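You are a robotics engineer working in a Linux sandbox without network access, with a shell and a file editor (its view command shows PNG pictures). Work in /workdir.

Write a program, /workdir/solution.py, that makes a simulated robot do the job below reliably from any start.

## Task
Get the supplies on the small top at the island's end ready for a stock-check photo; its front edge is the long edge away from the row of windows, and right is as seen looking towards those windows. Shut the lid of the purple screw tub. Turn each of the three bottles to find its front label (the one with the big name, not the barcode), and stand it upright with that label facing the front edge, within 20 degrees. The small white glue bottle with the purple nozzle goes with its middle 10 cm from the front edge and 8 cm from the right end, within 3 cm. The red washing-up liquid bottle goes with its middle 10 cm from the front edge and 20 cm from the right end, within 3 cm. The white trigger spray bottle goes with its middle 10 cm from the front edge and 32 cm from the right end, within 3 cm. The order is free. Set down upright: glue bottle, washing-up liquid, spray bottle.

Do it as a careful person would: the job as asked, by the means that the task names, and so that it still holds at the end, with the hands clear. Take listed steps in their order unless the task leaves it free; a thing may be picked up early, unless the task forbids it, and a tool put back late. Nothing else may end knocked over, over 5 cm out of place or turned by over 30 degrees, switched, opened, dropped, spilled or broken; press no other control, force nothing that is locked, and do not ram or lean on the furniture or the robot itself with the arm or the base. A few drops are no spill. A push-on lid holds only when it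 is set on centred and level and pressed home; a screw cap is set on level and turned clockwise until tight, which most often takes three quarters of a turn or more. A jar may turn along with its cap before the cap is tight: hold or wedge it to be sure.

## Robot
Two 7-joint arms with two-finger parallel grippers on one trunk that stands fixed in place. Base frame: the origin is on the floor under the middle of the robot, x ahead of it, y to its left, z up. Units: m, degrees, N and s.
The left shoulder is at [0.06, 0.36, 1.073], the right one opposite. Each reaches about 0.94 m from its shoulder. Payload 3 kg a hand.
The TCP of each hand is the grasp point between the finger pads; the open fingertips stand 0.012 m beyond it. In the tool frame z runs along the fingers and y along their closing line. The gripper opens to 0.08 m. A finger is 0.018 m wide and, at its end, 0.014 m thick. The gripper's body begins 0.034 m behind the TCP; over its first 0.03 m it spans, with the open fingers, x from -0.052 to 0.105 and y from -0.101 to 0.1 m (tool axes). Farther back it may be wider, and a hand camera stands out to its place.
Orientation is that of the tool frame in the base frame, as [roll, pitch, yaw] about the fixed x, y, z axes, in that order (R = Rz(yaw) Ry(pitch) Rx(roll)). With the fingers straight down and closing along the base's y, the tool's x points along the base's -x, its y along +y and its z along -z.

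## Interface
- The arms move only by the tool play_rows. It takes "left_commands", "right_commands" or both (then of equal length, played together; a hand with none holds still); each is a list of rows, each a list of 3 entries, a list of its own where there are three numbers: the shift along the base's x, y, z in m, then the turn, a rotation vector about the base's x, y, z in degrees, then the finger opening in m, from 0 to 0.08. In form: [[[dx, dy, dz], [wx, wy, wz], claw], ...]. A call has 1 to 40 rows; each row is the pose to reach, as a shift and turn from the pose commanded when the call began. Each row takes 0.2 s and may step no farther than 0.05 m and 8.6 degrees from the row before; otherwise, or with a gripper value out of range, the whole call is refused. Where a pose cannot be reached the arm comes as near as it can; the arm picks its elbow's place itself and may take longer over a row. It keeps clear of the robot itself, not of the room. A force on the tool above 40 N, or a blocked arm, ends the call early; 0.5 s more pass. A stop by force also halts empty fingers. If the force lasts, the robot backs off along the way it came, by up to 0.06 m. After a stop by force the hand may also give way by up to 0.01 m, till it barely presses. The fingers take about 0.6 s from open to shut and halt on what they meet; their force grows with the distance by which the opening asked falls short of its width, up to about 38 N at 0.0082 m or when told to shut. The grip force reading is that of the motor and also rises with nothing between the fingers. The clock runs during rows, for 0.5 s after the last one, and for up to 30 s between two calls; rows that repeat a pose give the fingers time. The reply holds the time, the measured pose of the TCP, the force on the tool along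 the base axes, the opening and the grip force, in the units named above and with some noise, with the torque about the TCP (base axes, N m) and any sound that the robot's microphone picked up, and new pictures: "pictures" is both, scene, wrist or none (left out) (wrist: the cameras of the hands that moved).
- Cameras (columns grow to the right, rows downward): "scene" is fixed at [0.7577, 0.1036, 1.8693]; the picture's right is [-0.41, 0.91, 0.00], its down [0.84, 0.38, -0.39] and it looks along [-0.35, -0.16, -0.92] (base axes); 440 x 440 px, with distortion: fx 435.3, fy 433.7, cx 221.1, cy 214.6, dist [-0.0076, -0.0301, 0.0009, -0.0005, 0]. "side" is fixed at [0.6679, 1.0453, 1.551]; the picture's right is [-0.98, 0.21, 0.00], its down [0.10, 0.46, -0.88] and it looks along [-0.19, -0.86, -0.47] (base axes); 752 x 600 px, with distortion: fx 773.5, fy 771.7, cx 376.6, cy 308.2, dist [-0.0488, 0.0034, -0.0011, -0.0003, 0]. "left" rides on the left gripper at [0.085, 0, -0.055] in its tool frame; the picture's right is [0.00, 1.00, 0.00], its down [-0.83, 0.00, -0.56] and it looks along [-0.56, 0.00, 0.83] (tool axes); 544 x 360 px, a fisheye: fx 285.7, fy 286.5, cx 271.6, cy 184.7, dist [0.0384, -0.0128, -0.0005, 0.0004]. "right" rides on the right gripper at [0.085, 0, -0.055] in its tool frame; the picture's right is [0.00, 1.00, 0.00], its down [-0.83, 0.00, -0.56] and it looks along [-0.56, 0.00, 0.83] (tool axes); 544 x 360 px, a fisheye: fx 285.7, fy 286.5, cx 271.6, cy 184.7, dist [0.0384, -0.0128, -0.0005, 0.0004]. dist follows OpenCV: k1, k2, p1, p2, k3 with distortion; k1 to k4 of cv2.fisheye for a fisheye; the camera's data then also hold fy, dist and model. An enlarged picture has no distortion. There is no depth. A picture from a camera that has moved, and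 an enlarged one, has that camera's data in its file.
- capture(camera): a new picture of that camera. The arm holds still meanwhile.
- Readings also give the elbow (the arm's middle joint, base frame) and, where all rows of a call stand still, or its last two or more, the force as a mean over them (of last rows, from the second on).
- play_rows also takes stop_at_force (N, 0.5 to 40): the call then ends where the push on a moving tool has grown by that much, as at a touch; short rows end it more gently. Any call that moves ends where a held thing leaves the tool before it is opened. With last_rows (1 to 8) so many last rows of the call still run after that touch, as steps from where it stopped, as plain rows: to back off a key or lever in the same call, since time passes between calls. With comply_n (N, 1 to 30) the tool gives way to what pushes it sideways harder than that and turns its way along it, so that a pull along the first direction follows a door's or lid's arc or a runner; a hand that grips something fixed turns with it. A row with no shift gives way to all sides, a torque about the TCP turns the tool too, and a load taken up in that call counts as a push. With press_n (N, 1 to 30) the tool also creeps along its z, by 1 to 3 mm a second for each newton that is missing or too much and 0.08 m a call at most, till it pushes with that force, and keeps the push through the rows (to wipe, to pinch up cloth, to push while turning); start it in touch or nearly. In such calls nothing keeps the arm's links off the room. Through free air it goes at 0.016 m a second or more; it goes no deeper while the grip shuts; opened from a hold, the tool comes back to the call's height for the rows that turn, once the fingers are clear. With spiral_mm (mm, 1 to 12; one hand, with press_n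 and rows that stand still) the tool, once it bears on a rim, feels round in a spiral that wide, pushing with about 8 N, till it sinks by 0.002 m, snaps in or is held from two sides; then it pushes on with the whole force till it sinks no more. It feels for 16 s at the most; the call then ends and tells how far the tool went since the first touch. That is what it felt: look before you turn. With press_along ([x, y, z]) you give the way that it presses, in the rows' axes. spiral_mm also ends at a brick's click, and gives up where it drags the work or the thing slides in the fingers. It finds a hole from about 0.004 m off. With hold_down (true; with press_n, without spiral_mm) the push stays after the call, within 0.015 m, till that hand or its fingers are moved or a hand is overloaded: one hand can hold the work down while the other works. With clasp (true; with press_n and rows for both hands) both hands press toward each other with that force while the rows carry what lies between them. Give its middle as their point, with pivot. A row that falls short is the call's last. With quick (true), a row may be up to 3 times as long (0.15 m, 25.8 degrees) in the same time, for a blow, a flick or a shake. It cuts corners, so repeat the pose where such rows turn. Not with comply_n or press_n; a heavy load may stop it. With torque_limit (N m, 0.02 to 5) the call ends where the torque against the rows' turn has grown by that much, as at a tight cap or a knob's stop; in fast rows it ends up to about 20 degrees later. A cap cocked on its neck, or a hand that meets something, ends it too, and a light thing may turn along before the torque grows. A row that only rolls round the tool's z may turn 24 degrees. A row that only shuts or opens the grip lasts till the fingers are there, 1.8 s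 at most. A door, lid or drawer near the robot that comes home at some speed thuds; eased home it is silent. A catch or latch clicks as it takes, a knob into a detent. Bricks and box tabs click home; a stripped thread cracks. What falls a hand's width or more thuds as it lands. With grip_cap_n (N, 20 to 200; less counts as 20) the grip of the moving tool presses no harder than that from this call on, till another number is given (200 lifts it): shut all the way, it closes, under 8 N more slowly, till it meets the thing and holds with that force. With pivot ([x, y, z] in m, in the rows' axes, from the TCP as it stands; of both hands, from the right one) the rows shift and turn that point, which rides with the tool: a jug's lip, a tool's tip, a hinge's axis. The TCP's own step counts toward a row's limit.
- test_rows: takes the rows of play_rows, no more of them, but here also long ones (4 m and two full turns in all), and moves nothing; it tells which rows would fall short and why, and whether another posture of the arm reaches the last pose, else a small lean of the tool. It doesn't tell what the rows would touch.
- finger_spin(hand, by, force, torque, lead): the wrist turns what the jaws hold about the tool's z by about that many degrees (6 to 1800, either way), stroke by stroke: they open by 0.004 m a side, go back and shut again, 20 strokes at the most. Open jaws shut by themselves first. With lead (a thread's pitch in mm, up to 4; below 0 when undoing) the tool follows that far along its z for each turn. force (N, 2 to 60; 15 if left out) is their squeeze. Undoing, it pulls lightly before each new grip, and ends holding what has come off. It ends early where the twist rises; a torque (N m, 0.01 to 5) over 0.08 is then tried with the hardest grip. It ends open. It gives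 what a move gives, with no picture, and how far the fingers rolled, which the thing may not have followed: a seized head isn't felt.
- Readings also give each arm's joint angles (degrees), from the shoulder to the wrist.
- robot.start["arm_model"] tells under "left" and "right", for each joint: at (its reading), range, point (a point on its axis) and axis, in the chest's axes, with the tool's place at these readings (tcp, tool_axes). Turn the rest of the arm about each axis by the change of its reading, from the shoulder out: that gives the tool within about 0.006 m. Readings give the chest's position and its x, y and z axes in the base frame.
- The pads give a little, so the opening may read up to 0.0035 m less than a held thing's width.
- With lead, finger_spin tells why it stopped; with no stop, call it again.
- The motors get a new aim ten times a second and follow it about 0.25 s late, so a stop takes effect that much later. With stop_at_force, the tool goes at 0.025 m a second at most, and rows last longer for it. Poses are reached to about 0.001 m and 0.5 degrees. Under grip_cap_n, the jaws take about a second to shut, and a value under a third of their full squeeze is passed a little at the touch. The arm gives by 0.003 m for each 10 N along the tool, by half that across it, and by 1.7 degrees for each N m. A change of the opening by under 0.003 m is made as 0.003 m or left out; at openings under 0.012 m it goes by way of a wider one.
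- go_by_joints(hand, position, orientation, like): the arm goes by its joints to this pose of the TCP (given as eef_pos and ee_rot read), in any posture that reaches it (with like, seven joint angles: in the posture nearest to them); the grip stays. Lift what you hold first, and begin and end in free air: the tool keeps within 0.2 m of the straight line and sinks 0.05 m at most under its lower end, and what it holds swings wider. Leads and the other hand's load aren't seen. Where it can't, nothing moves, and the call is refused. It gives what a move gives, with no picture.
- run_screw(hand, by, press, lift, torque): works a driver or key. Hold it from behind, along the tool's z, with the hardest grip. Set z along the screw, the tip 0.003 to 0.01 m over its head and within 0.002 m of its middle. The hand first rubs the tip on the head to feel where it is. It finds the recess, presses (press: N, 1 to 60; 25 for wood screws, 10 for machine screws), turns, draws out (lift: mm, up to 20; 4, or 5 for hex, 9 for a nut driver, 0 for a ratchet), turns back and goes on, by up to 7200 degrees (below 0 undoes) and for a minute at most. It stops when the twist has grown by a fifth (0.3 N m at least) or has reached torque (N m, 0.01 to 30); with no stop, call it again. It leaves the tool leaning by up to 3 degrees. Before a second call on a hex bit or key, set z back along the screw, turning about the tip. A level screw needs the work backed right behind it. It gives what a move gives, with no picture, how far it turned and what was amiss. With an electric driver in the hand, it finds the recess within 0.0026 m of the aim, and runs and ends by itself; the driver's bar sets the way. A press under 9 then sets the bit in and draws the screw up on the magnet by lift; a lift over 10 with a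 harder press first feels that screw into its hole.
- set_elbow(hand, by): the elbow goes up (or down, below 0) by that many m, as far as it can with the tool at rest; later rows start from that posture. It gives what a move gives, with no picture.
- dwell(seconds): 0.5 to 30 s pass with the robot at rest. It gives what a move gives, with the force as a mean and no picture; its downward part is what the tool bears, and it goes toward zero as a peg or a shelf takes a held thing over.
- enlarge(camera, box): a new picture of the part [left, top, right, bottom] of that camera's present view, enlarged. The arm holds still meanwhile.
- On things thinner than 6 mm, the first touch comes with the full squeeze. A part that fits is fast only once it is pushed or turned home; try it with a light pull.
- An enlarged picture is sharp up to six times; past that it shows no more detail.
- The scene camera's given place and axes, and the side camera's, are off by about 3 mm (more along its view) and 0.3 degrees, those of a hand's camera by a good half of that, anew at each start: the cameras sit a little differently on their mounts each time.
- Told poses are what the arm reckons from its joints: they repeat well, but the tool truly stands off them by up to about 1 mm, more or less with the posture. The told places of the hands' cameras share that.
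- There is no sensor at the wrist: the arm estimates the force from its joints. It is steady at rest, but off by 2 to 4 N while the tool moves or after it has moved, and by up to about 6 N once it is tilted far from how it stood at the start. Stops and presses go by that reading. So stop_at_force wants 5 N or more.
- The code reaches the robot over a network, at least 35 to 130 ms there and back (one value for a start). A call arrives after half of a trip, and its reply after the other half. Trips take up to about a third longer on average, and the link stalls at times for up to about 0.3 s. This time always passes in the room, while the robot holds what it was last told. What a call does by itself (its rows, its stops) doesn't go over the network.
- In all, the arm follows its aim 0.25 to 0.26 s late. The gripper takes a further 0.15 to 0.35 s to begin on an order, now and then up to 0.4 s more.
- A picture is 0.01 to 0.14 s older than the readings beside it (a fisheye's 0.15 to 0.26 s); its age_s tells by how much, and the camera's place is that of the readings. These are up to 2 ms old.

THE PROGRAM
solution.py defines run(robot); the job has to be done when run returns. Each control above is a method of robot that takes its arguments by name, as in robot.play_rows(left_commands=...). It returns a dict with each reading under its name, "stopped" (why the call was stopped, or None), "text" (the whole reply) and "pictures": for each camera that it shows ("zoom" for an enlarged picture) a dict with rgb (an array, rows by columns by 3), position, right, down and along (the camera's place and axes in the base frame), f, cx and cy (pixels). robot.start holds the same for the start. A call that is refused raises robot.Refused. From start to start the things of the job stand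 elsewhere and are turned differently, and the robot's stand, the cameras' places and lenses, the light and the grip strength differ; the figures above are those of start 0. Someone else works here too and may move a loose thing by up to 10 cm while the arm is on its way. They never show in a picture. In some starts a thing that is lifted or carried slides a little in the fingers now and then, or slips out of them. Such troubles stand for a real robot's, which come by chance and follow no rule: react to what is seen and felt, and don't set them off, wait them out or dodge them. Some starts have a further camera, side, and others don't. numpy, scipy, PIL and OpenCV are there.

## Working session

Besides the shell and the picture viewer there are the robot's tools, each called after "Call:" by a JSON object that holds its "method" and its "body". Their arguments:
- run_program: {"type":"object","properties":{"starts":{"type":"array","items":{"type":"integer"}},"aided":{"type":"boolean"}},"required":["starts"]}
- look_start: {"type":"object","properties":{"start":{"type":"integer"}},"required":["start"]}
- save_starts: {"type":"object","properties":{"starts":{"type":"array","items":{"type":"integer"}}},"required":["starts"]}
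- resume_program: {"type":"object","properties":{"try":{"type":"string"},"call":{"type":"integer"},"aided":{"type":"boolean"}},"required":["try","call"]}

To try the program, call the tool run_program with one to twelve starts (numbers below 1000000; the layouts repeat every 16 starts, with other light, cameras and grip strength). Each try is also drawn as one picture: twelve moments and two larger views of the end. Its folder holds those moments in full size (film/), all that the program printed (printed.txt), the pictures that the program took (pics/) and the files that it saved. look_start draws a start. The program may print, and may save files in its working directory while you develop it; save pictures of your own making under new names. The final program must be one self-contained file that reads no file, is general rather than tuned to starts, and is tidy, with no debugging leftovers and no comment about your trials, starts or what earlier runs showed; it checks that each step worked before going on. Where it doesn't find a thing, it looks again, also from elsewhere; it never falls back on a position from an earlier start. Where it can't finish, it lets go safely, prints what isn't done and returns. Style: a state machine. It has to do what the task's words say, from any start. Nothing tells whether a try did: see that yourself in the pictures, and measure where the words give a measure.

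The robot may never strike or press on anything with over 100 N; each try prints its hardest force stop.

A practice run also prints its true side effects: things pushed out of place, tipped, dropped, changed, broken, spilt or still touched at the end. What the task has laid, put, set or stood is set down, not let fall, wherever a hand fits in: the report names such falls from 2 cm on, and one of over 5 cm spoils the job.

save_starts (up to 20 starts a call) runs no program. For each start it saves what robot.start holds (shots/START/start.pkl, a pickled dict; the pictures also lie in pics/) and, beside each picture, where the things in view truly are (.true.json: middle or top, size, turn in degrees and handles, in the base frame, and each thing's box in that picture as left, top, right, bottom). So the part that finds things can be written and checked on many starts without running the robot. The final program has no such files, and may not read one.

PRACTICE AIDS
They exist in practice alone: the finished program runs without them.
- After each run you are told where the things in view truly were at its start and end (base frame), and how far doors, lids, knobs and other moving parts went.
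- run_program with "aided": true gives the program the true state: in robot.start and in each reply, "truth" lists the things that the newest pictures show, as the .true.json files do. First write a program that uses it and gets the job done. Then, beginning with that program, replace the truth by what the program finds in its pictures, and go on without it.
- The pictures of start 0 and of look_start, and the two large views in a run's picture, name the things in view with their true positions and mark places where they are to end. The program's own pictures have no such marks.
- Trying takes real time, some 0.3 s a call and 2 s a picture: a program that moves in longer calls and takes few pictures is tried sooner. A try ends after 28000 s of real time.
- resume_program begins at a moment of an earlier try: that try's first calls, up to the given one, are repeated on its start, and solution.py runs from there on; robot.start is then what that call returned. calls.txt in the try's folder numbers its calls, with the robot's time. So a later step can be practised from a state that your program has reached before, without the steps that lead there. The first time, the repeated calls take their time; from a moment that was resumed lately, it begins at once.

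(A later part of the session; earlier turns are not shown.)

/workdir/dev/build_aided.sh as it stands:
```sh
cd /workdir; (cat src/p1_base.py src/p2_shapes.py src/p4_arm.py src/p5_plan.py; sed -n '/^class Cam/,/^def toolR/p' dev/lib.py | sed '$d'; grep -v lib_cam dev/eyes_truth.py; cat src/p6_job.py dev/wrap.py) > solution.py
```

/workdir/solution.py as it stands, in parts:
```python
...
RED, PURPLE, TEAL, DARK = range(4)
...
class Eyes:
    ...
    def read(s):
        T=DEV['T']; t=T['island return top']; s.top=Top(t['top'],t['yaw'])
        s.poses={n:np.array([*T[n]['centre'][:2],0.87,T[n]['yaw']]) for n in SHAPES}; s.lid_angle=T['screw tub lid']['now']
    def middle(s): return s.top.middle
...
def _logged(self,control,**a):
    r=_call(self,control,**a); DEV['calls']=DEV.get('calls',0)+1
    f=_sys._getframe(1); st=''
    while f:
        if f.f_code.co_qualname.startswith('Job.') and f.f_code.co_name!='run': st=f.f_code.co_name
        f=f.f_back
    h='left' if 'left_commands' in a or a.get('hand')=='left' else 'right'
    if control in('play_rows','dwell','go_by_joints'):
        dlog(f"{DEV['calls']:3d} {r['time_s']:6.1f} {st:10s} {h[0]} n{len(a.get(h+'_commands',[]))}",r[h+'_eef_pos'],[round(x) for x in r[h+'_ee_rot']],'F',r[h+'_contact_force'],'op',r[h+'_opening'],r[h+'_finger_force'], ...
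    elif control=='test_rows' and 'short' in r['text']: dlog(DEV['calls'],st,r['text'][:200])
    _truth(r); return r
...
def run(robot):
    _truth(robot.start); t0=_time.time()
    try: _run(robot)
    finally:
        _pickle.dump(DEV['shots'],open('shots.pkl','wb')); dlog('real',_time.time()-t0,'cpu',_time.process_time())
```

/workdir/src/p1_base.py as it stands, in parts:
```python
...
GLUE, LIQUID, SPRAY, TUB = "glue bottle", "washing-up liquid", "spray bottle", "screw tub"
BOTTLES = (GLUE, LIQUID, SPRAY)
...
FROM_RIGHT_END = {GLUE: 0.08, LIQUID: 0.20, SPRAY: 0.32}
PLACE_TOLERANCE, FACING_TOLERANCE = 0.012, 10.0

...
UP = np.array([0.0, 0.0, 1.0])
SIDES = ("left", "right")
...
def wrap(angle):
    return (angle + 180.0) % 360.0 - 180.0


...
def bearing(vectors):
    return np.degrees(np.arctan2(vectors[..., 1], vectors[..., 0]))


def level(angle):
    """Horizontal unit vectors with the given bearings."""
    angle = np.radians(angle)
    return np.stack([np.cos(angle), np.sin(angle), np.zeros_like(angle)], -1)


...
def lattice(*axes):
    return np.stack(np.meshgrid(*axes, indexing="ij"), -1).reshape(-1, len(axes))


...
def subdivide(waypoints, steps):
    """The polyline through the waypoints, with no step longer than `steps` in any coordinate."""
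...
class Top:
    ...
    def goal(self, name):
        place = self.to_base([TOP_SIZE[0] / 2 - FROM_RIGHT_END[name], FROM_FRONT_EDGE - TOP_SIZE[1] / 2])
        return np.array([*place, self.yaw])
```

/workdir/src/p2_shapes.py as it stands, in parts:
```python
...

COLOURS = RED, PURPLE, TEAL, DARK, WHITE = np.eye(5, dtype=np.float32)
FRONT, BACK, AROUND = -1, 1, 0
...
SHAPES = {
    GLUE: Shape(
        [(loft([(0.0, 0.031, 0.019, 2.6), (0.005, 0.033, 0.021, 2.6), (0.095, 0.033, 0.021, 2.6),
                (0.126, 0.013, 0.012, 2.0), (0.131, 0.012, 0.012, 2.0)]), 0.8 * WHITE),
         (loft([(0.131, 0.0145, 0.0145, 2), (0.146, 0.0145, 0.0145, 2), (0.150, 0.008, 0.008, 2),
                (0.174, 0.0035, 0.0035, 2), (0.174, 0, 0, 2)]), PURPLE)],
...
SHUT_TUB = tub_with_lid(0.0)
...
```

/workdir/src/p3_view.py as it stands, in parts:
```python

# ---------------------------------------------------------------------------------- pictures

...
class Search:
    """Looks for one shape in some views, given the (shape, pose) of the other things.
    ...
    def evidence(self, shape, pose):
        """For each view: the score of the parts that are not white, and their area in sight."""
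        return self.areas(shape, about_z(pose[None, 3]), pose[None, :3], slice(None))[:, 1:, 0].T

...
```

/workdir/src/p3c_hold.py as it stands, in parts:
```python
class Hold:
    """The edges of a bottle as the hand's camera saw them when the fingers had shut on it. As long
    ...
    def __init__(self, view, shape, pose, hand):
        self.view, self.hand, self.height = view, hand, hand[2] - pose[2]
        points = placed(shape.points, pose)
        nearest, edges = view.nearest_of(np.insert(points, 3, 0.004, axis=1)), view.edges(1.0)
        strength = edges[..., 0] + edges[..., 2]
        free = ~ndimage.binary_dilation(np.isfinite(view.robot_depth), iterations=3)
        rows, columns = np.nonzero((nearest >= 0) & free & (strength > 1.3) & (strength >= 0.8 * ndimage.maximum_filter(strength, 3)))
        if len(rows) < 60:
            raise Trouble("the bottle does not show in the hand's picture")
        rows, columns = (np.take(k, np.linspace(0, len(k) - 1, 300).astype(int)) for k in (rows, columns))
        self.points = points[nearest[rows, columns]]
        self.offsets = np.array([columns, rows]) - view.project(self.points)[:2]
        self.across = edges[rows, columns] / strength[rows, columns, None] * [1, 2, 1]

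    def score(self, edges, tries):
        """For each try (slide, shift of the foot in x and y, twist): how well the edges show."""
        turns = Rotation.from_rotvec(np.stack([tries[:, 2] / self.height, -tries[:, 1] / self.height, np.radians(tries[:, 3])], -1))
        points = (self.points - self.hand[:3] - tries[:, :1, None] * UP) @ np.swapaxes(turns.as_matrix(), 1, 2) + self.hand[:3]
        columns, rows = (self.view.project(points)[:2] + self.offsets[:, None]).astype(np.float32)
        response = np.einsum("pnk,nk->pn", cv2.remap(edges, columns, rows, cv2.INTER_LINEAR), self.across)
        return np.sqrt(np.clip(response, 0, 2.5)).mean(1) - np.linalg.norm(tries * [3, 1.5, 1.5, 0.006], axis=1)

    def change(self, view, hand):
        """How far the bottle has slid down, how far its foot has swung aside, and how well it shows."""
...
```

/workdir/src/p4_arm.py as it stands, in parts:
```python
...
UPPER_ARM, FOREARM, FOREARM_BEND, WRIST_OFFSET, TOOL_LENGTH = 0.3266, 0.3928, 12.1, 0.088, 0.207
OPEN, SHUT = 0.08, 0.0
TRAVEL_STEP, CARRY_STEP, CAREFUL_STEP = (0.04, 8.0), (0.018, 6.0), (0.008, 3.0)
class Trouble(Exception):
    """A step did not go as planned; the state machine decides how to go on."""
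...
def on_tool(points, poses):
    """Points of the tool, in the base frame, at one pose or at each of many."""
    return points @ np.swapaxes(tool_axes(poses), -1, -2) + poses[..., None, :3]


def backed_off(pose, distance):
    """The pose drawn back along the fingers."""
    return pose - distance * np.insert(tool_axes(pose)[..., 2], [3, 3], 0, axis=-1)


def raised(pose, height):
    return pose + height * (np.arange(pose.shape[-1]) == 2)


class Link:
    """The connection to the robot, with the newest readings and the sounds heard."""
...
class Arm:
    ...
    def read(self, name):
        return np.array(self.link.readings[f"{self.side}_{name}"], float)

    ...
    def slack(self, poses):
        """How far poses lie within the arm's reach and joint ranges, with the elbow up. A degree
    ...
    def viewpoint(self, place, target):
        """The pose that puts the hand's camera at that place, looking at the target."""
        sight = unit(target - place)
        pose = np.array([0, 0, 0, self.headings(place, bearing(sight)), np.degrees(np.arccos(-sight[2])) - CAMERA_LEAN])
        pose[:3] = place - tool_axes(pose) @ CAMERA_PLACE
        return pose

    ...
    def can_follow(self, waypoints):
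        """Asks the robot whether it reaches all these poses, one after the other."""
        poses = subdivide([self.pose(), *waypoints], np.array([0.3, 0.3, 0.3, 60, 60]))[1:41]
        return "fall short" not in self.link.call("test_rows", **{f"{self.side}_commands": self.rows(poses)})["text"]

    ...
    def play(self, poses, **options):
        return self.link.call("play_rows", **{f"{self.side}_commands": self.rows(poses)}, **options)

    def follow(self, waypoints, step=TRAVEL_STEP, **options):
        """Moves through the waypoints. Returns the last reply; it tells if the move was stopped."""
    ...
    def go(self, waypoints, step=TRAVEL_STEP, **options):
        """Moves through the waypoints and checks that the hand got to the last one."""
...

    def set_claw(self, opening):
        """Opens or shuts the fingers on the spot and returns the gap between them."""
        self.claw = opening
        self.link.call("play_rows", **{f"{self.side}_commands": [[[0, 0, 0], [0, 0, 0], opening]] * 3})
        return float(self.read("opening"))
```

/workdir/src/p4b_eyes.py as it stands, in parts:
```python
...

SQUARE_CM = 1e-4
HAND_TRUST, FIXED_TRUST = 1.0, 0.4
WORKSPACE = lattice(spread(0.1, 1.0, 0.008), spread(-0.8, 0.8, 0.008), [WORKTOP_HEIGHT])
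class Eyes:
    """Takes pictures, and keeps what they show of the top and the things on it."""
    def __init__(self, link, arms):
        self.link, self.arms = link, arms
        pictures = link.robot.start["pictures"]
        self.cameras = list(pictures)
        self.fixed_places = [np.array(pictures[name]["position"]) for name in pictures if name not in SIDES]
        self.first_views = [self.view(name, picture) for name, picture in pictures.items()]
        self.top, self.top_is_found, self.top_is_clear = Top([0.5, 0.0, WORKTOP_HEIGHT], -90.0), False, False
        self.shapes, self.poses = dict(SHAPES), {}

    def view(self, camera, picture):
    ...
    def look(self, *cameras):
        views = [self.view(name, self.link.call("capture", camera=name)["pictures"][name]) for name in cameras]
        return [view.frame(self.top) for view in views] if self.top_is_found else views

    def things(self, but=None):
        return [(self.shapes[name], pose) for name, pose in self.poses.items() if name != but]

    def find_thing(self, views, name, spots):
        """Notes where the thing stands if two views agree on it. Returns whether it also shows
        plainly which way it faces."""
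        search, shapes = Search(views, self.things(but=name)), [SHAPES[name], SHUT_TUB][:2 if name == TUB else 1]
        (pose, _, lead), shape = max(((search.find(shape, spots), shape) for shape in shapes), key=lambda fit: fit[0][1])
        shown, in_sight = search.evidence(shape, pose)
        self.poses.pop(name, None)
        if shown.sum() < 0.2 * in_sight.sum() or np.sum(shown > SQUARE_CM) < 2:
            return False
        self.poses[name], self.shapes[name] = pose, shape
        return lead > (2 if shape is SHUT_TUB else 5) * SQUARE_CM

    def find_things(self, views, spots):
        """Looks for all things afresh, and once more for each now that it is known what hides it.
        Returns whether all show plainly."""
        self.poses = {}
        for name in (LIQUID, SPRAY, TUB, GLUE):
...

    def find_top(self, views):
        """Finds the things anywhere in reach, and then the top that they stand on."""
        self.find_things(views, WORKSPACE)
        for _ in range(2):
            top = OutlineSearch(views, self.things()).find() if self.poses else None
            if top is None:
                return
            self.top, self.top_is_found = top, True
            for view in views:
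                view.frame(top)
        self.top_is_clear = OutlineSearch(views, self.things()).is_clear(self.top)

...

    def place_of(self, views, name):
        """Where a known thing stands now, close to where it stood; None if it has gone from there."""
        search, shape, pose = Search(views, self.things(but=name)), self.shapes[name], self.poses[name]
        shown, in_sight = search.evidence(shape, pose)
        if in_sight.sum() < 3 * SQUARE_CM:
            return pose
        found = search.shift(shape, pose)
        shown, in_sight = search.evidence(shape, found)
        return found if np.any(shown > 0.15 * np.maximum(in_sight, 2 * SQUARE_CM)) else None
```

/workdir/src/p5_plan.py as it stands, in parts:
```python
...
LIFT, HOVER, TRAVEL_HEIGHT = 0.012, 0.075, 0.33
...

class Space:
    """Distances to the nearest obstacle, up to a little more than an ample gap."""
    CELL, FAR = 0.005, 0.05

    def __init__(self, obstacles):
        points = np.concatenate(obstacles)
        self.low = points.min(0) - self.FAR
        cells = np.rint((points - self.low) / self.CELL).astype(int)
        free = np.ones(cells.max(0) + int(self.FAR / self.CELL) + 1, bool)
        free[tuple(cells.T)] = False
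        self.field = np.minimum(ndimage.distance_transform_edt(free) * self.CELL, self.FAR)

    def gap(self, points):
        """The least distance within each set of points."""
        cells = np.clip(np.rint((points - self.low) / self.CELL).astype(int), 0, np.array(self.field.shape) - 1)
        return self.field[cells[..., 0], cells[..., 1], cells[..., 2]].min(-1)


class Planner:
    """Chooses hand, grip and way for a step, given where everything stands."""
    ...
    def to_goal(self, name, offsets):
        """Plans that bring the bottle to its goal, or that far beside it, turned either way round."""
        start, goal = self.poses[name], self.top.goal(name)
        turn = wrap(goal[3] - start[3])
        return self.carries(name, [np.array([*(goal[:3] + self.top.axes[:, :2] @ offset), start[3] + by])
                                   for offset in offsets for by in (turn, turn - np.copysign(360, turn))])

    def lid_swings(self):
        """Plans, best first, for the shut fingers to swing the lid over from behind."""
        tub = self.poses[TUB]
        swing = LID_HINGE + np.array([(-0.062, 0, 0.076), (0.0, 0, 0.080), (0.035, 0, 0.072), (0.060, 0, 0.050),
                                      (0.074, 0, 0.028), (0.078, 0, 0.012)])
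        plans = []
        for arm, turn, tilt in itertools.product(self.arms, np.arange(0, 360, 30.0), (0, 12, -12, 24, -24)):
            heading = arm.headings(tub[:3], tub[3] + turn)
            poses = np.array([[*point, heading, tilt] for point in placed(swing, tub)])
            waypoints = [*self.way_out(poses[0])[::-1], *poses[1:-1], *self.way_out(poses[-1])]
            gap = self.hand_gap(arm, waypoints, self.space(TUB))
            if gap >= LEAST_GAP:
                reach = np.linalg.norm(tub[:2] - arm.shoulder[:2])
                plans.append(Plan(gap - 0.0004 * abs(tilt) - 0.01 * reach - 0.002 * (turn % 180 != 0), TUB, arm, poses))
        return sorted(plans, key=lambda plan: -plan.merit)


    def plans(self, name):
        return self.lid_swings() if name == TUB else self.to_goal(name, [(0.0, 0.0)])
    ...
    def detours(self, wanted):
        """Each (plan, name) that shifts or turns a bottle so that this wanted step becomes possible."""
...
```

View /workdir/start0/pics/000_scene.png

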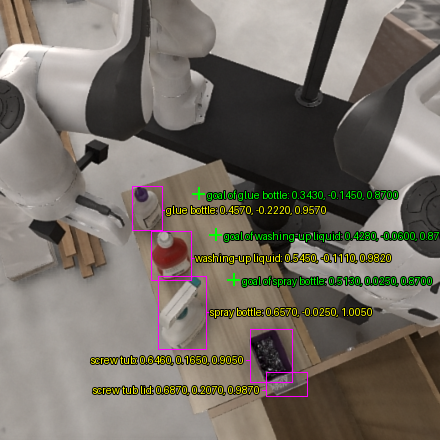

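View /workdir/start0/pics/000_side.png

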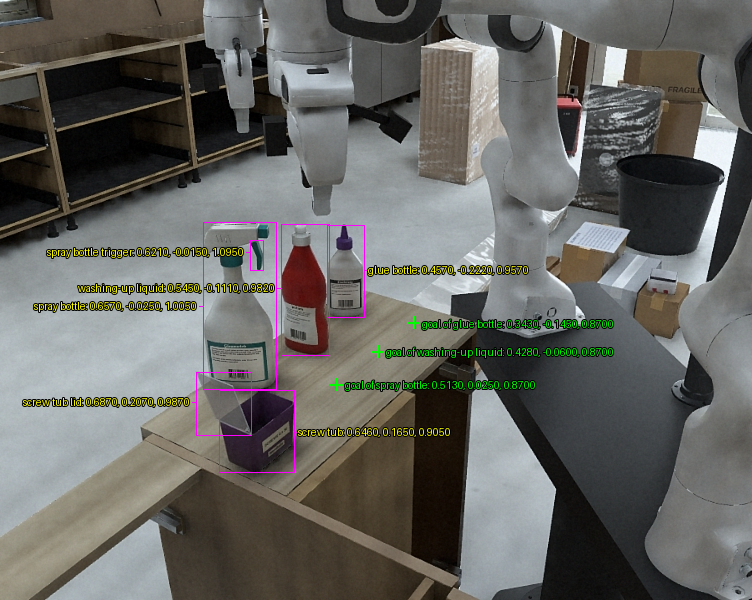

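```bash
cd /workdir && df -h . | tail -1 && ls runs/008_start1/pics | head -8 && python - <<'EOF'
import re
p='src/p1_base.py'; s=open(p).read()
s=s.replace("PLACE_TOLERANCE, FACING_TOLERANCE = 0.012, 10.0","PLACE_TOLERANCE, FACING_TOLERANCE = 0.03, 20.0")
s=s.replace('''        return np.array([*place, self.yaw])
''','''        return np.array([*place, self.yaw])

    def miss(self, name, pose):
        """How far a bottle is off its goal, as a share of what the task allows."""
        off = pose - self.goal(name)
        return max(np.linalg.norm(off[:2]) / PLACE_TOLERANCE, abs(wrap(off[3])) / FACING_TOLERANCE)
''')
open(p,'w').write(s)

p='src/p2_shapes.py'; s=open(p).read()
s=s.replace("COLOURS = RED,","RED,")
open(p,'w').write(s)

p='src/p3c_hold.py'; s=open(p).read()
s=s.replace("self.view, self.hand, self.height = view, hand, hand[2] - pose[2]","self.view, self.pose, self.hand, self.height = view, pose, hand, hand[2] - pose[2]")
s=s.replace('''    def score(self, edges, tries):''','''    def bottle(self, hand):
        """Where the bottle is if it has gone along with the hand."""
        return self.pose + (hand - self.hand)[:4]

    def score(self, edges, tries):''')
open(p,'w').write(s)

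p='src/p4b_eyes.py'; s=open(p).read()
s=s.replace('''        self.shapes, self.poses = dict(SHAPES), {}
''','''        self.shapes, self.poses, self.tub_facing = dict(SHAPES), {}, None
''')
s=s.replace('''    def things(self, but=None):''','''    def look_closely(self, arm):
        """Views from all cameras. That of the working hand comes first and counts double."""
        views = self.look(*sorted(self.cameras, key=lambda name: name != arm.side))
        views[0].trust *= 2
        return views

    def things(self, but=None):''')
s=s.replace('''        self.poses[name], self.shapes[name] = pose, shape
        return lead > (2 if shape is SHUT_TUB else 5) * SQUARE_CM
''','''        self.poses[name], self.shapes[name] = pose, shape
        if shape is SHUT_TUB and self.tub_facing is not None:
            # Shut, the tub looks much the same from both sides; its hinge is where it was.
            pose[3] = self.tub_facing + wrap(2 * (pose[3] - self.tub_facing)) / 2
            return True
        return lead > 5 * SQUARE_CM
''')
open(p,'w').write(s)

p='src/p5_plan.py'; s=open(p).read()
s=s.replace('''        return sorted(plans, key=lambda plan: -plan.merit)


    def plans''','''        return sorted(plans, key=lambda plan: -plan.merit)

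    def plans''')
s=s.replace('''class Space:''','''def parking_pose(arm, top, cameras):
    """A pose well to the side, from which the hand's camera sees the top and the arm hides it from
    none of the cameras at these places."""
    sights = np.concatenate([np.linspace(top.middle, place, 30) for place in cameras])
    options = []
    for swing, reach, height in itertools.product((75, 60, 90, 105), (0.42, 0.34), (0.25, 0.18)):
        place = arm.shoulder + reach * level(bearing(top.middle - arm.shoulder) + swing * arm.sense) + height * UP
        pose = arm.viewpoint(place, top.middle + 0.14 * UP)
        hand, wrist = on_tool(np.array([[0, 0, -0.06], [0, 0, -0.22]]), pose)
        body = np.array([hand, wrist, (wrist + arm.shoulder + UPPER_ARM * UP) / 2])
        gap = min(np.linalg.norm(body[:, None] - sights, axis=-1).min(), 0.22)
        options.append(((arm.slack(pose) > 0) + gap - 0.0005 * abs(swing - 72) + 0.05 * (reach + height), pose))
    return max(options, key=lambda option: option[0])[1]


def viewpoints(arms, top):
    """Each (arm, pose) from which a hand's camera sees the top from another side, the front first."""
    visited = []
    for side in (-90, -40, -140, 0, 90, 180):
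        options = []
        for arm, turn, nearer in itertools.product(arms, (0, 15, -15, 30, -30), (0.0, 0.1, 0.2)):
            away = level(top.yaw + side + turn)
            place = top.middle + (0.30 - nearer) * away + 0.5 * UP
            pose = arm.viewpoint(place, top.middle + 0.16 * UP - 0.04 * away)
            if arm.slack(pose) > 0.01 and all(np.linalg.norm(place - other) > 0.1 for other in visited):
                strain = abs(np.linalg.norm(pose[:2] - arm.shoulder[:2]) - 0.4)
                options.append((abs(turn) + 200 * nearer + 10 * strain, arm, pose, place))
        for _, arm, pose, place in sorted(options, key=lambda option: option[0])[:4]:
            if arm.can_follow([pose]):
                visited.append(place)
                yield arm, pose
                break


class Space:''')
open(p,'w').write(s)
EOF
cat > src/p6_job.py <<'EOF'


# ----------------------------------------------------------------------------- state machine

ORDER_BONUS = {TUB: 0.004, GLUE: 0.004, LIQUID: 0.0, SPRAY: -0.025}
WORTH_A_MOVE, WORTH_A_DETOUR = 0.45, 0.75
BESIDE_GOAL = lattice([-0.013, 0.0, 0.013], [-0.013, 0.0, 0.013])
MOST_STEPS, MOST_TRIES, MOST_REGRIPS, MOST_ALARMS, MOST_TROUBLES = 30, 6, 6, 5, 15
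NOTABLE_SHIFT, NOTABLE_SLIDE, NOTABLE_LEAN, TRACKED = 0.015, 0.005, 0.012, 0.6
STRETCH = np.array([0.03, 0.03, 0.03, 50.0, 50.0])
PRESS_FORCES = (12, 22, 30, 37)


class Job:
    """Each state is a method that does one thing, checks it and returns the next state:

    clear_view > survey > choose > approach > grip > carry > set_down > withdraw > rise > survey ...
                            |         |        ^-- regrip <-'             ^
                          finish      '> swing_lid > press_lid -----------'

    Trouble in any state leads to recover."""

    def __init__(self, robot):
        self.link = Link(robot)
        self.arms = [Arm(self.link, side) for side in SIDES]
        self.eyes = Eyes(self.link, self.arms)
        self.planner = self.plan = self.hold = self.freed = None
        self.lid_clicked = False
        self.steps = self.regrips = self.alarms = self.troubles = 0
        self.tries, self.failures = Counter(), Counter()

    def run(self):
        state = self.clear_view
        while state:
            try:
                state = state()
            except Trouble as trouble:
                print(f"Trouble in {state.__name__}: {trouble}.")
                self.troubles += 1
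                state = self.recover if self.troubles < MOST_TROUBLES + 3 else self.finish

    # What the states have in common.

    def park(self, arm):
        arm.go([parking_pose(arm, self.eyes.top, self.eyes.fixed_places)])

    def miss(self, name):
        """How far a thing's step is from done: more than 1 if the task would not accept it."""
        if name == TUB:
            return 0.0 if self.lid_clicked and self.eyes.shapes[TUB] is SHUT_TUB else np.inf
        return self.eyes.top.miss(name, self.eyes.poses[name]) if name in self.eyes.poses else np.inf

    def wanted(self, miss):
        return [name for name in self.eyes.poses if self.miss(name) > miss and self.tries[name] < MOST_TRIES]

    def options(self):
        """Each (plan, the step that it makes room for), the most direct first. After a failure, a
        thing is tried in another way."""
        plans = []
        for name in self.wanted(WORTH_A_MOVE):
            ways = self.planner.plans(name)[:4]
            plans += ways[self.failures[name] % len(ways):] if ways else []
        for plan in sorted(plans, key=lambda plan: -plan.merit - ORDER_BONUS[plan.name] - (plan.name == self.freed)):
            yield plan, None
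        for name in self.wanted(WORTH_A_DETOUR):
            if name != TUB:
                yield from ((plan, None) for plan in self.planner.to_goal(name, BESIDE_GOAL)[:4])
        yield from self.planner.detours(self.wanted(WORTH_A_DETOUR))

    def others_stay(self, views):
        """Whether all that the step is to keep clear of still stands where the plan has it."""
        for name in self.eyes.poses:
            if name != self.plan.name and self.alarms < MOST_ALARMS and self.eyes.shift_of(views, name) is None:
                print(f"The {name} is not where it was.")
                self.alarms += 1
                return False
        return True

    def recheck(self):
        """Looks again from where the hand is and corrects its aim. Returns whether the plan still holds."""
        name, arm, poses = self.plan[1:]
        views = self.eyes.look_closely(arm)
        shift = self.eyes.shift_of(views, name)
        if shift is None:
            print(f"The {name} is not where it was.")
            self.failures[name] += 1
            return False
        self.eyes.poses[name] = self.eyes.poses[name] + shift
        poses[:len(poses) if name == TUB else 1, :4] += shift
        return self.others_stay(views)

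    def stand_bottle(self):
        """Brings the held bottle upright, lowers it until the top bears it, and lets go."""
        (name, arm), hold, self.hold = self.plan[1:3], self.hold, None
        for _ in range(3):
            slide, lean, score = hold.change(*self.eyes.look(arm.side), arm.pose())
            if score < TRACKED or np.linalg.norm(lean) < 0.008 or arm.is_empty():
                break
            arm.follow([arm.pose() + [*lean, 0, 0, 0]], CAREFUL_STEP)
        if not arm.is_empty():
            drop = arm.pose()[2] - hold.hand[2] + 0.002 - np.clip(slide, 0, LIFT) * (score >= TRACKED)
            arm.follow([raised(arm.pose(), -drop)], (0.003, 3.0), stop_at_force=12)
        arm.set_claw(OPEN)
        self.eyes.poses[name] = hold.bottle(arm.pose())
        self.eyes.poses[name][2] = self.eyes.top.height

    # The states.

    def clear_view(self):
        """Takes both arms out of the cameras' way."""
        if not self.eyes.top_is_found:
            self.eyes.find_top(self.eyes.first_views)
        for arm in self.arms:
            pose = arm.pose()
            arm.follow([raised(pose, max(0.0, self.eyes.top.height + TRAVEL_HEIGHT + 0.02 - pose[2]))])
            self.park(arm)
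        return self.survey

    def survey(self):
        """Looks at the top from one side after the other until everything on it shows plainly."""
        views = []
        for arm, pose in viewpoints(self.arms, self.eyes.top):
            arm.go([pose])
            views += self.eyes.look(arm.side)
            self.park(arm)
            if self.eyes.read(views + self.eyes.look(*self.eyes.cameras)):
                break
        if not views:
            self.eyes.read(self.eyes.look(*self.eyes.cameras))
        return self.choose

    def choose(self):
        """Picks the next step, and a way to do it that the arm says it can follow."""
        self.steps, self.regrips = self.steps + 1, 0
        if self.steps > MOST_STEPS or self.troubles >= MOST_TROUBLES or not self.eyes.top_is_found:
            return self.finish
        self.planner = Planner(self.arms, self.eyes.top, self.eyes.shapes, self.eyes.poses)
        for plan, freed in itertools.islice(self.options(), 40):
            way_in, way_out = self.planner.way_out(plan.poses[0])[::-1], self.planner.way_out(plan.poses[-1])
            if plan.arm.can_follow([*way_in, *raised(plan.poses, LIFT), *way_out]):
                self.plan, self.freed = plan, freed
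                return self.approach
        return self.finish

    def approach(self):
        """Brings the hand over the thing and then close to it, looking again at each halt."""
        name, arm, poses = self.plan[1:]
        arm.claw = SHUT if name == TUB else OPEN
        _, hover, overhead = self.planner.way_out(poses[0])
        for halt in (overhead, hover) if overhead[2] - hover[2] > 0.02 else (overhead,):
            arm.go([halt])
            if not self.recheck():
                return self.rise
        arm.go([backed_off(poses[0], 0.05)])
        return self.swing_lid if name == TUB else self.grip

    def grip(self):
        """Takes the bottle by its cap or head."""
        name, arm, poses = self.plan[1:]
        arm.go([poses[0]], CAREFUL_STEP, stop_at_force=9)
        if not self.recheck():
            return self.withdraw
        arm.go([poses[0]], CAREFUL_STEP, stop_at_force=9)
        self.tries[name] += not self.regrips
        gap = arm.set_claw(SHUT)
        if abs(gap - SHAPES[name].grip_width) > 0.007:
            raise Trouble(f"the fingers shut to {gap:.3f} m on the {name}")
        self.hold = Hold(*self.eyes.look(arm.side), SHAPES[name], self.eyes.poses[name], arm.pose())
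        return self.carry

    def carry(self):
        """Carries the bottle low over the top, and checks after each short stretch that it still
        sits fast in the fingers and that the way is as it was."""
        name, arm, poses = self.plan[1:]
        stretches = subdivide(poses, STRETCH)
        for k, pose in enumerate(stretches):
            reply = arm.follow([raised(pose, LIFT)], CARRY_STEP if k else CAREFUL_STEP)
            self.eyes.poses[name] = self.hold.bottle(arm.pose())
            views = self.eyes.look_closely(arm)
            slide, lean, score = self.hold.change(views[0], arm.pose())
            if reply["stopped"] or slide > NOTABLE_SLIDE or np.linalg.norm(lean) > NOTABLE_LEAN or score < TRACKED:
                print(f"The {name} does not sit in the fingers as it did.")
                self.plan = self.plan._replace(poses=stretches[k:])
                return self.regrip
            if not self.others_stay(views):
                break
        return self.set_down

    def regrip(self):
        """Stands the bottle where it is, so as to take it afresh for the rest of the way."""
        name, arm, poses = self.plan[1:]
        self.stand_bottle()
        self.regrips += 1
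        here = np.array([*self.eyes.poses[name][:2], poses[0, 2], arm.pose()[3], poses[0, 4]])
        self.plan = self.plan._replace(poses=np.array([here, *poses]))
        if self.regrips > MOST_REGRIPS:
            raise Trouble(f"the {name} keeps slipping")
        return self.grip if self.recheck() else self.withdraw

    def set_down(self):
        self.stand_bottle()
        return self.withdraw

    def swing_lid(self):
        """Swings the lid over with the shut fingers."""
        arm, poses = self.plan[2:]
        arm.go([poses[0]], CAREFUL_STEP, stop_at_force=9)
        if not self.recheck():
            return self.withdraw
        self.tries[TUB] += 1
        self.eyes.tub_facing = self.eyes.poses[TUB][3]
        self.link.sounds.clear()
        arm.go(raised(poses[1:], 0.004), CAREFUL_STEP)
        return self.press_lid

    def press_lid(self):
        """Presses on the lid's free end, harder each time, until it clicks."""
        arm, poses = self.plan[2:]
        for force in PRESS_FORCES:
            arm.follow([raised(poses[-1], -0.011)], (0.0005, 3.0), stop_at_force=force)
            if any("click" in sound for sound in self.link.sounds):
                self.lid_clicked = True
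                return self.withdraw
            arm.go([raised(poses[-1], 0.006)], CAREFUL_STEP)
        raise Trouble("the lid did not click")

    def withdraw(self):
        """Backs the hand off along its fingers."""
        arm = self.plan.arm
        arm.follow([backed_off(arm.pose(), HOVER)], CARRY_STEP)
        return self.rise

    def rise(self):
        """Takes the hand up and away from the top."""
        arm = self.plan.arm
        arm.go([self.planner.overhead(arm.pose())])
        self.plan = None
        self.park(arm)
        return self.survey

    def recover(self):
        """Lets go of whatever is held, so that the job can go on from a fresh survey."""
        if self.plan is None:
            return self.clear_view
        self.failures[self.plan.name] += 1
        if self.hold:
            self.stand_bottle()
        elif self.plan.name != TUB:
            self.plan.arm.set_claw(OPEN)
        return self.withdraw

    def finish(self):
        """Says what is not done."""
        undone = ["shutting the tub's lid" if name == TUB else f"placing the {name}"
                  for name in (TUB, *BOTTLES) if not self.eyes.top_is_found or self.miss(name) > 1]
        print(f"Not done: {', '.join(undone)}." if undone else "The lid is shut and all three bottles are in place.")


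def run(robot):
    Job(robot).run()
EOF
python - <<'EOF'
p='/workdir/src/p4b_eyes.py'; s=open(p).read()
i=s.index("    def place_of(")
s=s[:i]+'''    def shift_of(self, views, name):
        """By how much the views correct the pose of a known thing; None if it has gone from there."""
        search, shape, pose = Search(views, self.things(but=name)), self.shapes[name], self.poses[name]
        if search.evidence(shape, pose)[1].sum() < 3 * SQUARE_CM:
            return np.zeros(4)
        found = search.shift(shape, pose)
        shown, in_sight = search.evidence(shape, found)
        shows = np.any(shown > 0.15 * np.maximum(in_sight, 2 * SQUARE_CM))
        return found - pose if shows and np.linalg.norm(found - pose) < NOTABLE_SHIFT else None
'''
s=s.replace("SQUARE_CM = 1e-4\n","SQUARE_CM, NOTABLE_SHIFT = 1e-4, 0.015\n")
open(p,'w').write(s)
p='/workdir/src/p6_job.py'; s=open(p).read()
s=s.replace("NOTABLE_SHIFT, NOTABLE_SLIDE, NOTABLE_LEAN, TRACKED = 0.015, 0.005, 0.012, 0.6","NOTABLE_SLIDE, NOTABLE_LEAN, TRACKED = 0.005, 0.012, 0.6")
open(p,'w').write(s)
p='/workdir/src/p4_arm.py'; s=open(p).read()
s=s.replace('''    def set_claw(self, opening):''','''    def is_empty(self):
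        return self.read("opening") < 0.003

    def set_claw(self, opening):''')
open(p,'w').write(s)
EOF
cat > dev/wrap.py <<'EOF'

# ---- dev wrapper
import sys as _sys, pickle as _pickle, time as _time
DEV={'T':{},'shots':[],'calls':0}
_log=open('log.txt','w')
def dlog(*a): print(*a,file=_log); _log.flush()
def _truth(r):
    for t in r.get('truth') or []:
        o=DEV['T'].get(t['name']); DEV['T'][t['name']]=t
        if o and 'centre' in t and (np.linalg.norm(np.subtract(o['centre'],t['centre']))>0.0015 or abs(o.get('yaw',0)-t.get('yaw',0))>1 or o.get('tilt')!=t.get('tilt') or abs(o.get('now',0)-t.get('now',0))>0.5):
            if 'trigger' in t['name'] and abs(o['now']-t['now'])<0.5: continue
            dlog('        TRUTH',t['name'],t['centre'],'yaw',t.get('yaw'),'tilt',t.get('tilt'),t.get('now',''))
def _state():
    f=_sys._getframe(1); st=''
    while f:
        if f.f_code.co_qualname.startswith('Job.') and f.f_code.co_name!='run': st=f.f_code.co_name
        f=f.f_back
    return st
_call=Link.call
def _logged(self,control,**a):
    r=_call(self,control,**a); DEV['calls']+=1; st=_state()
    h='left' if 'left_commands' in a or a.get('hand')=='left' else 'right'
    if control in('play_rows','dwell','go_by_joints'):
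        dlog(f"{DEV['calls']:3d} {r['time_s']:6.1f} {st:10s} {h[0]} n{len(a.get(h+'_commands',[]))}",r[h+'_eef_pos'],[round(x) for x in r[h+'_ee_rot']],'F',r[h+'_contact_force'],'op',r[h+'_opening'],r[h+'_finger_force'],'q',[round(x) for x in r[h+'_joint angles']],r.get('heard') or '',r['stopped'] or '')
    elif control=='test_rows' and 'short' in r['text']: dlog(DEV['calls'],st,r['text'][:200])
    _truth(r)
    if control=='capture':
        p=dict(r['pictures'][a['camera']]); p['png']=cv2.imencode('.png',p.pop('rgb'))[1]; e=DEV['job'].eyes
        DEV['shots'].append(dict(call=DEV['calls'],tag=st,cam=a['camera'],pic=p,truth=dict(DEV['T']),poses={k:v.copy() for k,v in e.poses.items()},shut=e.shapes[TUB] is SHUT_TUB,top=(e.top.middle,e.top.yaw),
            plan=DEV['job'].plan and (DEV['job'].plan.name,DEV['job'].plan.arm.side),readings={k:v for k,v in self.readings.items() if k not in('pictures','truth','text')}))
    return r
Link.call=_logged
def _err(n,p):
    t=DEV['T'].get(n)
    return f"[{np.hypot(*(p[:2]-t['centre'][:2]))*1000:.0f}mm {wrap(p[3]-t['yaw']):.0f}d]" if t else str(np.round(p[[0,1,3]],3))
def _hook(cls,name,after):
    f=getattr(cls,name)
    def g(self,*a,**k):
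        t=_time.process_time(); r=f(self,*a,**k); after(self,r,_time.process_time()-t,*a); return r
    setattr(cls,name,g)
def _top(e):
    t=DEV['T'].get('island return top'); return f"top {np.round(e.top.middle[:2],3)} {e.top.yaw:.1f} clear {e.top_is_clear}"+(f" [{np.hypot(*(e.top.middle-t['top'])[:2])*1000:.0f}mm {wrap(e.top.yaw-t['yaw']):.1f}d]" if t else '')
_hook(Eyes,'find_top',lambda e,r,t,v: dlog('    TOP',len(v),_top(e),f'{t:.0f}s'))
_hook(Eyes,'read',lambda e,r,t,v: dlog('    READ',len(v),r,*(f"{n[:5]} {_err(n,p)} m{DEV['job'].miss(n):.2f}" for n,p in e.poses.items()),'shut' if e.shapes[TUB] is SHUT_TUB else 'open',f'{t:.0f}s'))
_hook(Eyes,'shift_of',lambda e,r,t,v,n: dlog('    SHIFT',n[:5],'GONE '+_err(n,e.poses[n]) if r is None else f"{np.linalg.norm(r)*1000:.0f} {_err(n,e.poses[n]+r)}",'*' if n==DEV['job'].plan.name else ''))
_hook(Hold,'change',lambda h,r,t,*a: dlog(f'    HOLD slide {r[0]*1000:.0f} lean {np.round(r[1]*1000)} score {r[2]:.2f}'))
_hook(Job,'choose',lambda j,r,t: dlog('    PLAN',j.plan and (j.plan.name,j.plan.arm.side,round(j.plan.merit,4),np.round(j.plan.poses,3).tolist()),j.freed,f'{t:.0f}s'))
_print=print
def print(*a): dlog('    PRINT',*a); _print(*a)
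def run(robot):
    _truth(robot.start); t0=_time.time()
    try: DEV['job']=Job(robot); DEV['job'].run()
    finally:
        _pickle.dump(DEV['shots'],open('shots.pkl','wb')); dlog('real',_time.time()-t0,'cpu',_time.process_time())
EOF
cat > dev/build.sh <<'EOF'
# build.sh [dev]
cd /workdir; cat src/p1_base.py src/p2_shapes.py src/p3_view.py src/p3b_top.py src/p3c_hold.py src/p4_arm.py src/p4b_eyes.py src/p5_plan.py src/p6_job.py > solution.py
[ "$1" = dev ] && cat dev/wrap.py >> solution.py
python -c "import ast;ast.parse(open('solution.py').read())"
EOF
rm dev/build_aided.sh; sh dev/build.sh dev; wc solution.py
```

```text
/dev/vda        252G  2.8G   79G   4% /
000_left.json
000_left.png
000_right.json
000_right.png
000_scene.json
000_scene.png
000_side.json
000_side.png
 1367  8043 70879 solution.py
```

Call:
{"method": "run_program", "body": {"starts": [17,18], "aided": true}}

```text
start 17: the program crashed; ended at 0 s after 0 calls; force stops 0; side effects: none; picture: runs/009_start17/film.png
truly, at the start (base frame, m): screw tub lid middle [0.716, 0.164, 0.987], turned to 105.0 degrees (shut 0.0, open 115.0); glue bottle middle [0.498, -0.211, 0.957], turned -54.0 degrees; island return top top [0.554, -0.068, 0.87], turned -135.0 degrees; washing-up liquid middle [0.582, -0.139, 0.982], turned 65.0 degrees; spray bottle middle [0.669, -0.065, 1.005], turned -15.0 degrees; spray bottle trigger middle [0.633, -0.056, 1.095], turned to -0.0 degrees (shut 0.0, open 20.0); screw tub middle [0.674, 0.122, 0.905], turned -135.0 degrees
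truly, at the end (base frame, m): screw tub lid middle [0.716, 0.164, 0.987], turned to 105.0 degrees (shut 0.0, open 115.0); glue bottle middle [0.498, -0.211, 0.957], turned -54.0 degrees; island return top top [0.554, -0.068, 0.87], turned -135.0 degrees; washing-up liquid middle [0.582, -0.139, 0.982], turned 65.0 degrees; spray bottle middle [0.669, -0.065, 1.005], turned -15.0 degrees; spray bottle trigger middle [0.633, -0.056, 1.095], turned to -0.0 degrees (shut 0.0, open 20.0); screw tub middle [0.674, 0.122, 0.905], turned -135.0 degrees
truly, parts that move: screw tub lid turns from 0 (shut) to 115 (open) degrees: 105 at the start, 105 to 105 on the way, 105 at the end; spray bottle trigger turns from 0 (shut) to 20 (open) degrees: -0 at the start, -0 to -0 on the way, -0 at the end
Traceback (most recent call last):
  File "solution.py", line 1365, in run
    try: DEV['job']=Job(robot); DEV['job'].run()
                                ~~~~~~~~~~~~~~^^
  File "solution.py", line 1089, in run
    state = state()
  File "solution.py", line 1165, in clear_view
    self.eyes.find_top(self.eyes.first_views)
    ~~~~~~~~~~~~~~~~~~^^^^^^^^^^^^^^^^^^^^^^^
  File "solution.py", line 1352, in g
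    t=_time.process_time(); r=f(self,*a,**k); after(self,r,_time.process_time()-t,*a); return r
                                              ~~~~~^^^^^^^^^^^^^^^^^^^^^^^^^^^^^^^^^^
  File "solution.py", line 1356, in <lambda>
    _hook(Eyes,'find_top',lambda e,r,t,v: dlog('    TOP',len(v),_top(e),f'{t:.0f}s'))
                                          ~~~~^^^^^^^^^^^^^^^^^^^^^^^^^^^^^^^^^^^^^^
  File "solution.py", line 1319, in dlog
    def dlog(*a): print(*a,file=_log); _log.flush()
                  ~~~~~^^^^^^^^^^^^^^
TypeError: print() got an unexpected keyword argument 'file'

During handling of the above exception, another exception occurred:

Traceback (most recent call last):
  File "solution.py", line 1367, in run
    _pickle.dump(DEV['shots'],open('shots.pkl','wb')); dlog('real',_time.time()-t0,'cpu',_time.process_time())
                                                       ~~~~^^^^^^^^^^^^^^^^^^^^^^^^^^^^^^^^^^^^^^^^^^^^^^^^^^^
  File "solution.py", line 1319, in dlog
    def dlog(*a): print(*a,file=_log); _log.flush()
                  ~~~~~^^^^^^^^^^^^^^
TypeError: print() got an unexpected keyword argument 'file'

start 18: the program crashed; ended at 0 s after 0 calls; force stops 0; side effects: none; picture: runs/009_start18/film.png
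truly, at the start (base frame, m): screw tub lid middle [0.413, 0.639, 0.987], turned to 105.0 degrees (shut 0.0, open 115.0); glue bottle middle [0.561, 0.185, 0.957], turned 78.0 degrees; island return top top [0.49, 0.394, 0.87], turned -90.0 degrees; washing-up liquid middle [0.559, 0.328, 0.982], turned -9.0 degrees; spray bottle middle [0.564, 0.483, 1.005], turned 30.0 degrees; spray bottle trigger middle [0.532, 0.464, 1.095], turned to -0.0 degrees (shut 0.0, open 20.0); screw tub middle [0.413, 0.58, 0.905], turned -90.0 degrees
truly, at the end (base frame, m): screw tub lid middle [0.413, 0.639, 0.987], turned to 105.0 degrees (shut 0.0, open 115.0); glue bottle middle [0.561, 0.185, 0.957], turned 78.0 degrees; island return top top [0.49, 0.394, 0.87], turned -90.0 degrees; washing-up liquid middle [0.559, 0.328, 0.982], turned -9.0 degrees; spray bottle middle [0.564, 0.483, 1.005], turned 30.0 degrees; spray bottle trigger middle [0.532, 0.464, 1.095], turned to -0.0 degrees (shut 0.0, open 20.0); screw tub middle [0.413, 0.58, 0.905], turned -90.0 degrees
truly, parts that move: screw tub lid turns from 0 (shut) to 115 (open) degrees: 105 at the start, 105 to 105 on the way, 105 at the end; spray bottle trigger turns from 0 (shut) to 20 (open) degrees: -0 at the start, -0 to -0 on the way, -0 at the end
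Traceback (most recent call last):
  File "solution.py", line 1365, in run
    try: DEV['job']=Job(robot); DEV['job'].run()
                                ~~~~~~~~~~~~~~^^
  File "solution.py", line 1089, in run
    state = state()
  File "solution.py", line 1165, in clear_view
    self.eyes.find_top(self.eyes.first_views)
    ~~~~~~~~~~~~~~~~~~^^^^^^^^^^^^^^^^^^^^^^^
  File "solution.py", line 1352, in g
    t=_time.process_time(); r=f(self,*a,**k); after(self,r,_time.process_time()-t,*a); return r
                                              ~~~~~^^^^^^^^^^^^^^^^^^^^^^^^^^^^^^^^^^
  File "solution.py", line 1356, in <lambda>
    _hook(Eyes,'find_top',lambda e,r,t,v: dlog('    TOP',len(v),_top(e),f'{t:.0f}s'))
                                          ~~~~^^^^^^^^^^^^^^^^^^^^^^^^^^^^^^^^^^^^^^
  File "solution.py", line 1319, in dlog
    def dlog(*a): print(*a,file=_log); _log.flush()
                  ~~~~~^^^^^^^^^^^^^^
TypeError: print() got an unexpected keyword argument 'file'

During handling of the above exception, another exception occurred:

Traceback (most recent call last):
  File "solution.py", line 1367, in run
    _pickle.dump(DEV['shots'],open('shots.pkl','wb')); dlog('real',_time.time()-t0,'cpu',_time.process_time())
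                                                       ~~~~^^^^^^^^^^^^^^^^^^^^^^^^^^^^^^^^^^^^^^^^^^^^^^^^^^^
  File "solution.py", line 1319, in dlog
    def dlog(*a): print(*a,file=_log); _log.flush()
                  ~~~~~^^^^^^^^^^^^^^
TypeError: print() got an unexpected keyword argument 'file'
```

```bash
cd /workdir && sed -i 's/^def dlog(\*a): print(\*a,file=_log)/def dlog(*a): _print(*a,file=_log)/' dev/wrap.py && sh dev/build.sh dev
```

```text
(no output)
```

Call:
{"method": "run_program", "body": {"starts": [17,18], "aided": true}}

```text
start 17: the program ran to its end; ended at 245 s after 234 calls; force stops 1, the hardest at 40 N; side effects: none; picture: runs/010_start17/film.png
truly, at the start (base frame, m): screw tub lid middle [0.716, 0.164, 0.987], turned to 105.0 degrees (shut 0.0, open 115.0); glue bottle middle [0.498, -0.211, 0.957], turned -54.0 degrees; island return top top [0.554, -0.068, 0.87], turned -135.0 degrees; washing-up liquid middle [0.582, -0.139, 0.982], turned 65.0 degrees; spray bottle middle [0.669, -0.065, 1.005], turned -15.0 degrees; spray bottle trigger middle [0.633, -0.056, 1.095], turned to -0.0 degrees (shut 0.0, open 20.0); screw tub middle [0.674, 0.122, 0.905], turned -135.0 degrees
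truly, at the end (base frame, m): screw tub lid middle [0.674, 0.122, 0.942], turned to -0.0 degrees (shut 0.0, open 115.0); glue bottle middle [0.394, -0.182, 0.957], turned -140.0 degrees; island return top top [0.554, -0.068, 0.87], turned -135.0 degrees; washing-up liquid middle [0.475, -0.098, 0.983], turned -137.0 degrees; spray bottle middle [0.562, -0.011, 1.005], turned -135.0 degrees
truly, parts that move: screw tub lid turns from 0 (shut) to 115 (open) degrees: 105 at the start, -0 to 105 on the way, -0 at the end; spray bottle trigger turns from 0 (shut) to 20 (open) degrees: -0 at the start, -0 to -0 on the way, -0 at the end
The lid is shut and all three bottles are in place.

start 18: the program ran to its end; ended at 360 s after 325 calls; force stops 0; side effects: none; picture: runs/010_start18/film.png
truly, at the start (base frame, m): screw tub lid middle [0.413, 0.639, 0.987], turned to 105.0 degrees (shut 0.0, open 115.0); glue bottle middle [0.561, 0.185, 0.957], turned 78.0 degrees; island return top top [0.49, 0.394, 0.87], turned -90.0 degrees; washing-up liquid middle [0.559, 0.328, 0.982], turned -9.0 degrees; spray bottle middle [0.564, 0.483, 1.005], turned 30.0 degrees; spray bottle trigger middle [0.532, 0.464, 1.095], turned to -0.0 degrees (shut 0.0, open 20.0); screw tub middle [0.413, 0.58, 0.905], turned -90.0 degrees
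truly, at the end (base frame, m): screw tub lid middle [0.414, 0.579, 0.942], turned to -0.0 degrees (shut 0.0, open 115.0); glue bottle middle [0.46, 0.197, 0.957], turned -91.0 degrees; island return top top [0.49, 0.394, 0.87], turned -90.0 degrees; washing-up liquid middle [0.456, 0.314, 0.982], turned -87.0 degrees; spray bottle middle [0.458, 0.441, 1.005], turned -90.0 degrees; spray bottle trigger middle [0.458, 0.478, 1.095], turned to -0.0 degrees (shut 0.0, open 20.0)
truly, parts that move: screw tub lid turns from 0 (shut) to 115 (open) degrees: 105 at the start, -0 to 105 on the way, -0 at the end; spray bottle trigger turns from 0 (shut) to 20 (open) degrees: -0 at the start, -0 to -0 on the way, -0 at the end
The spray bottle does not sit in the fingers as it did.
The spray bottle does not sit in the fingers as it did.
Not done: placing the spray bottle.
```

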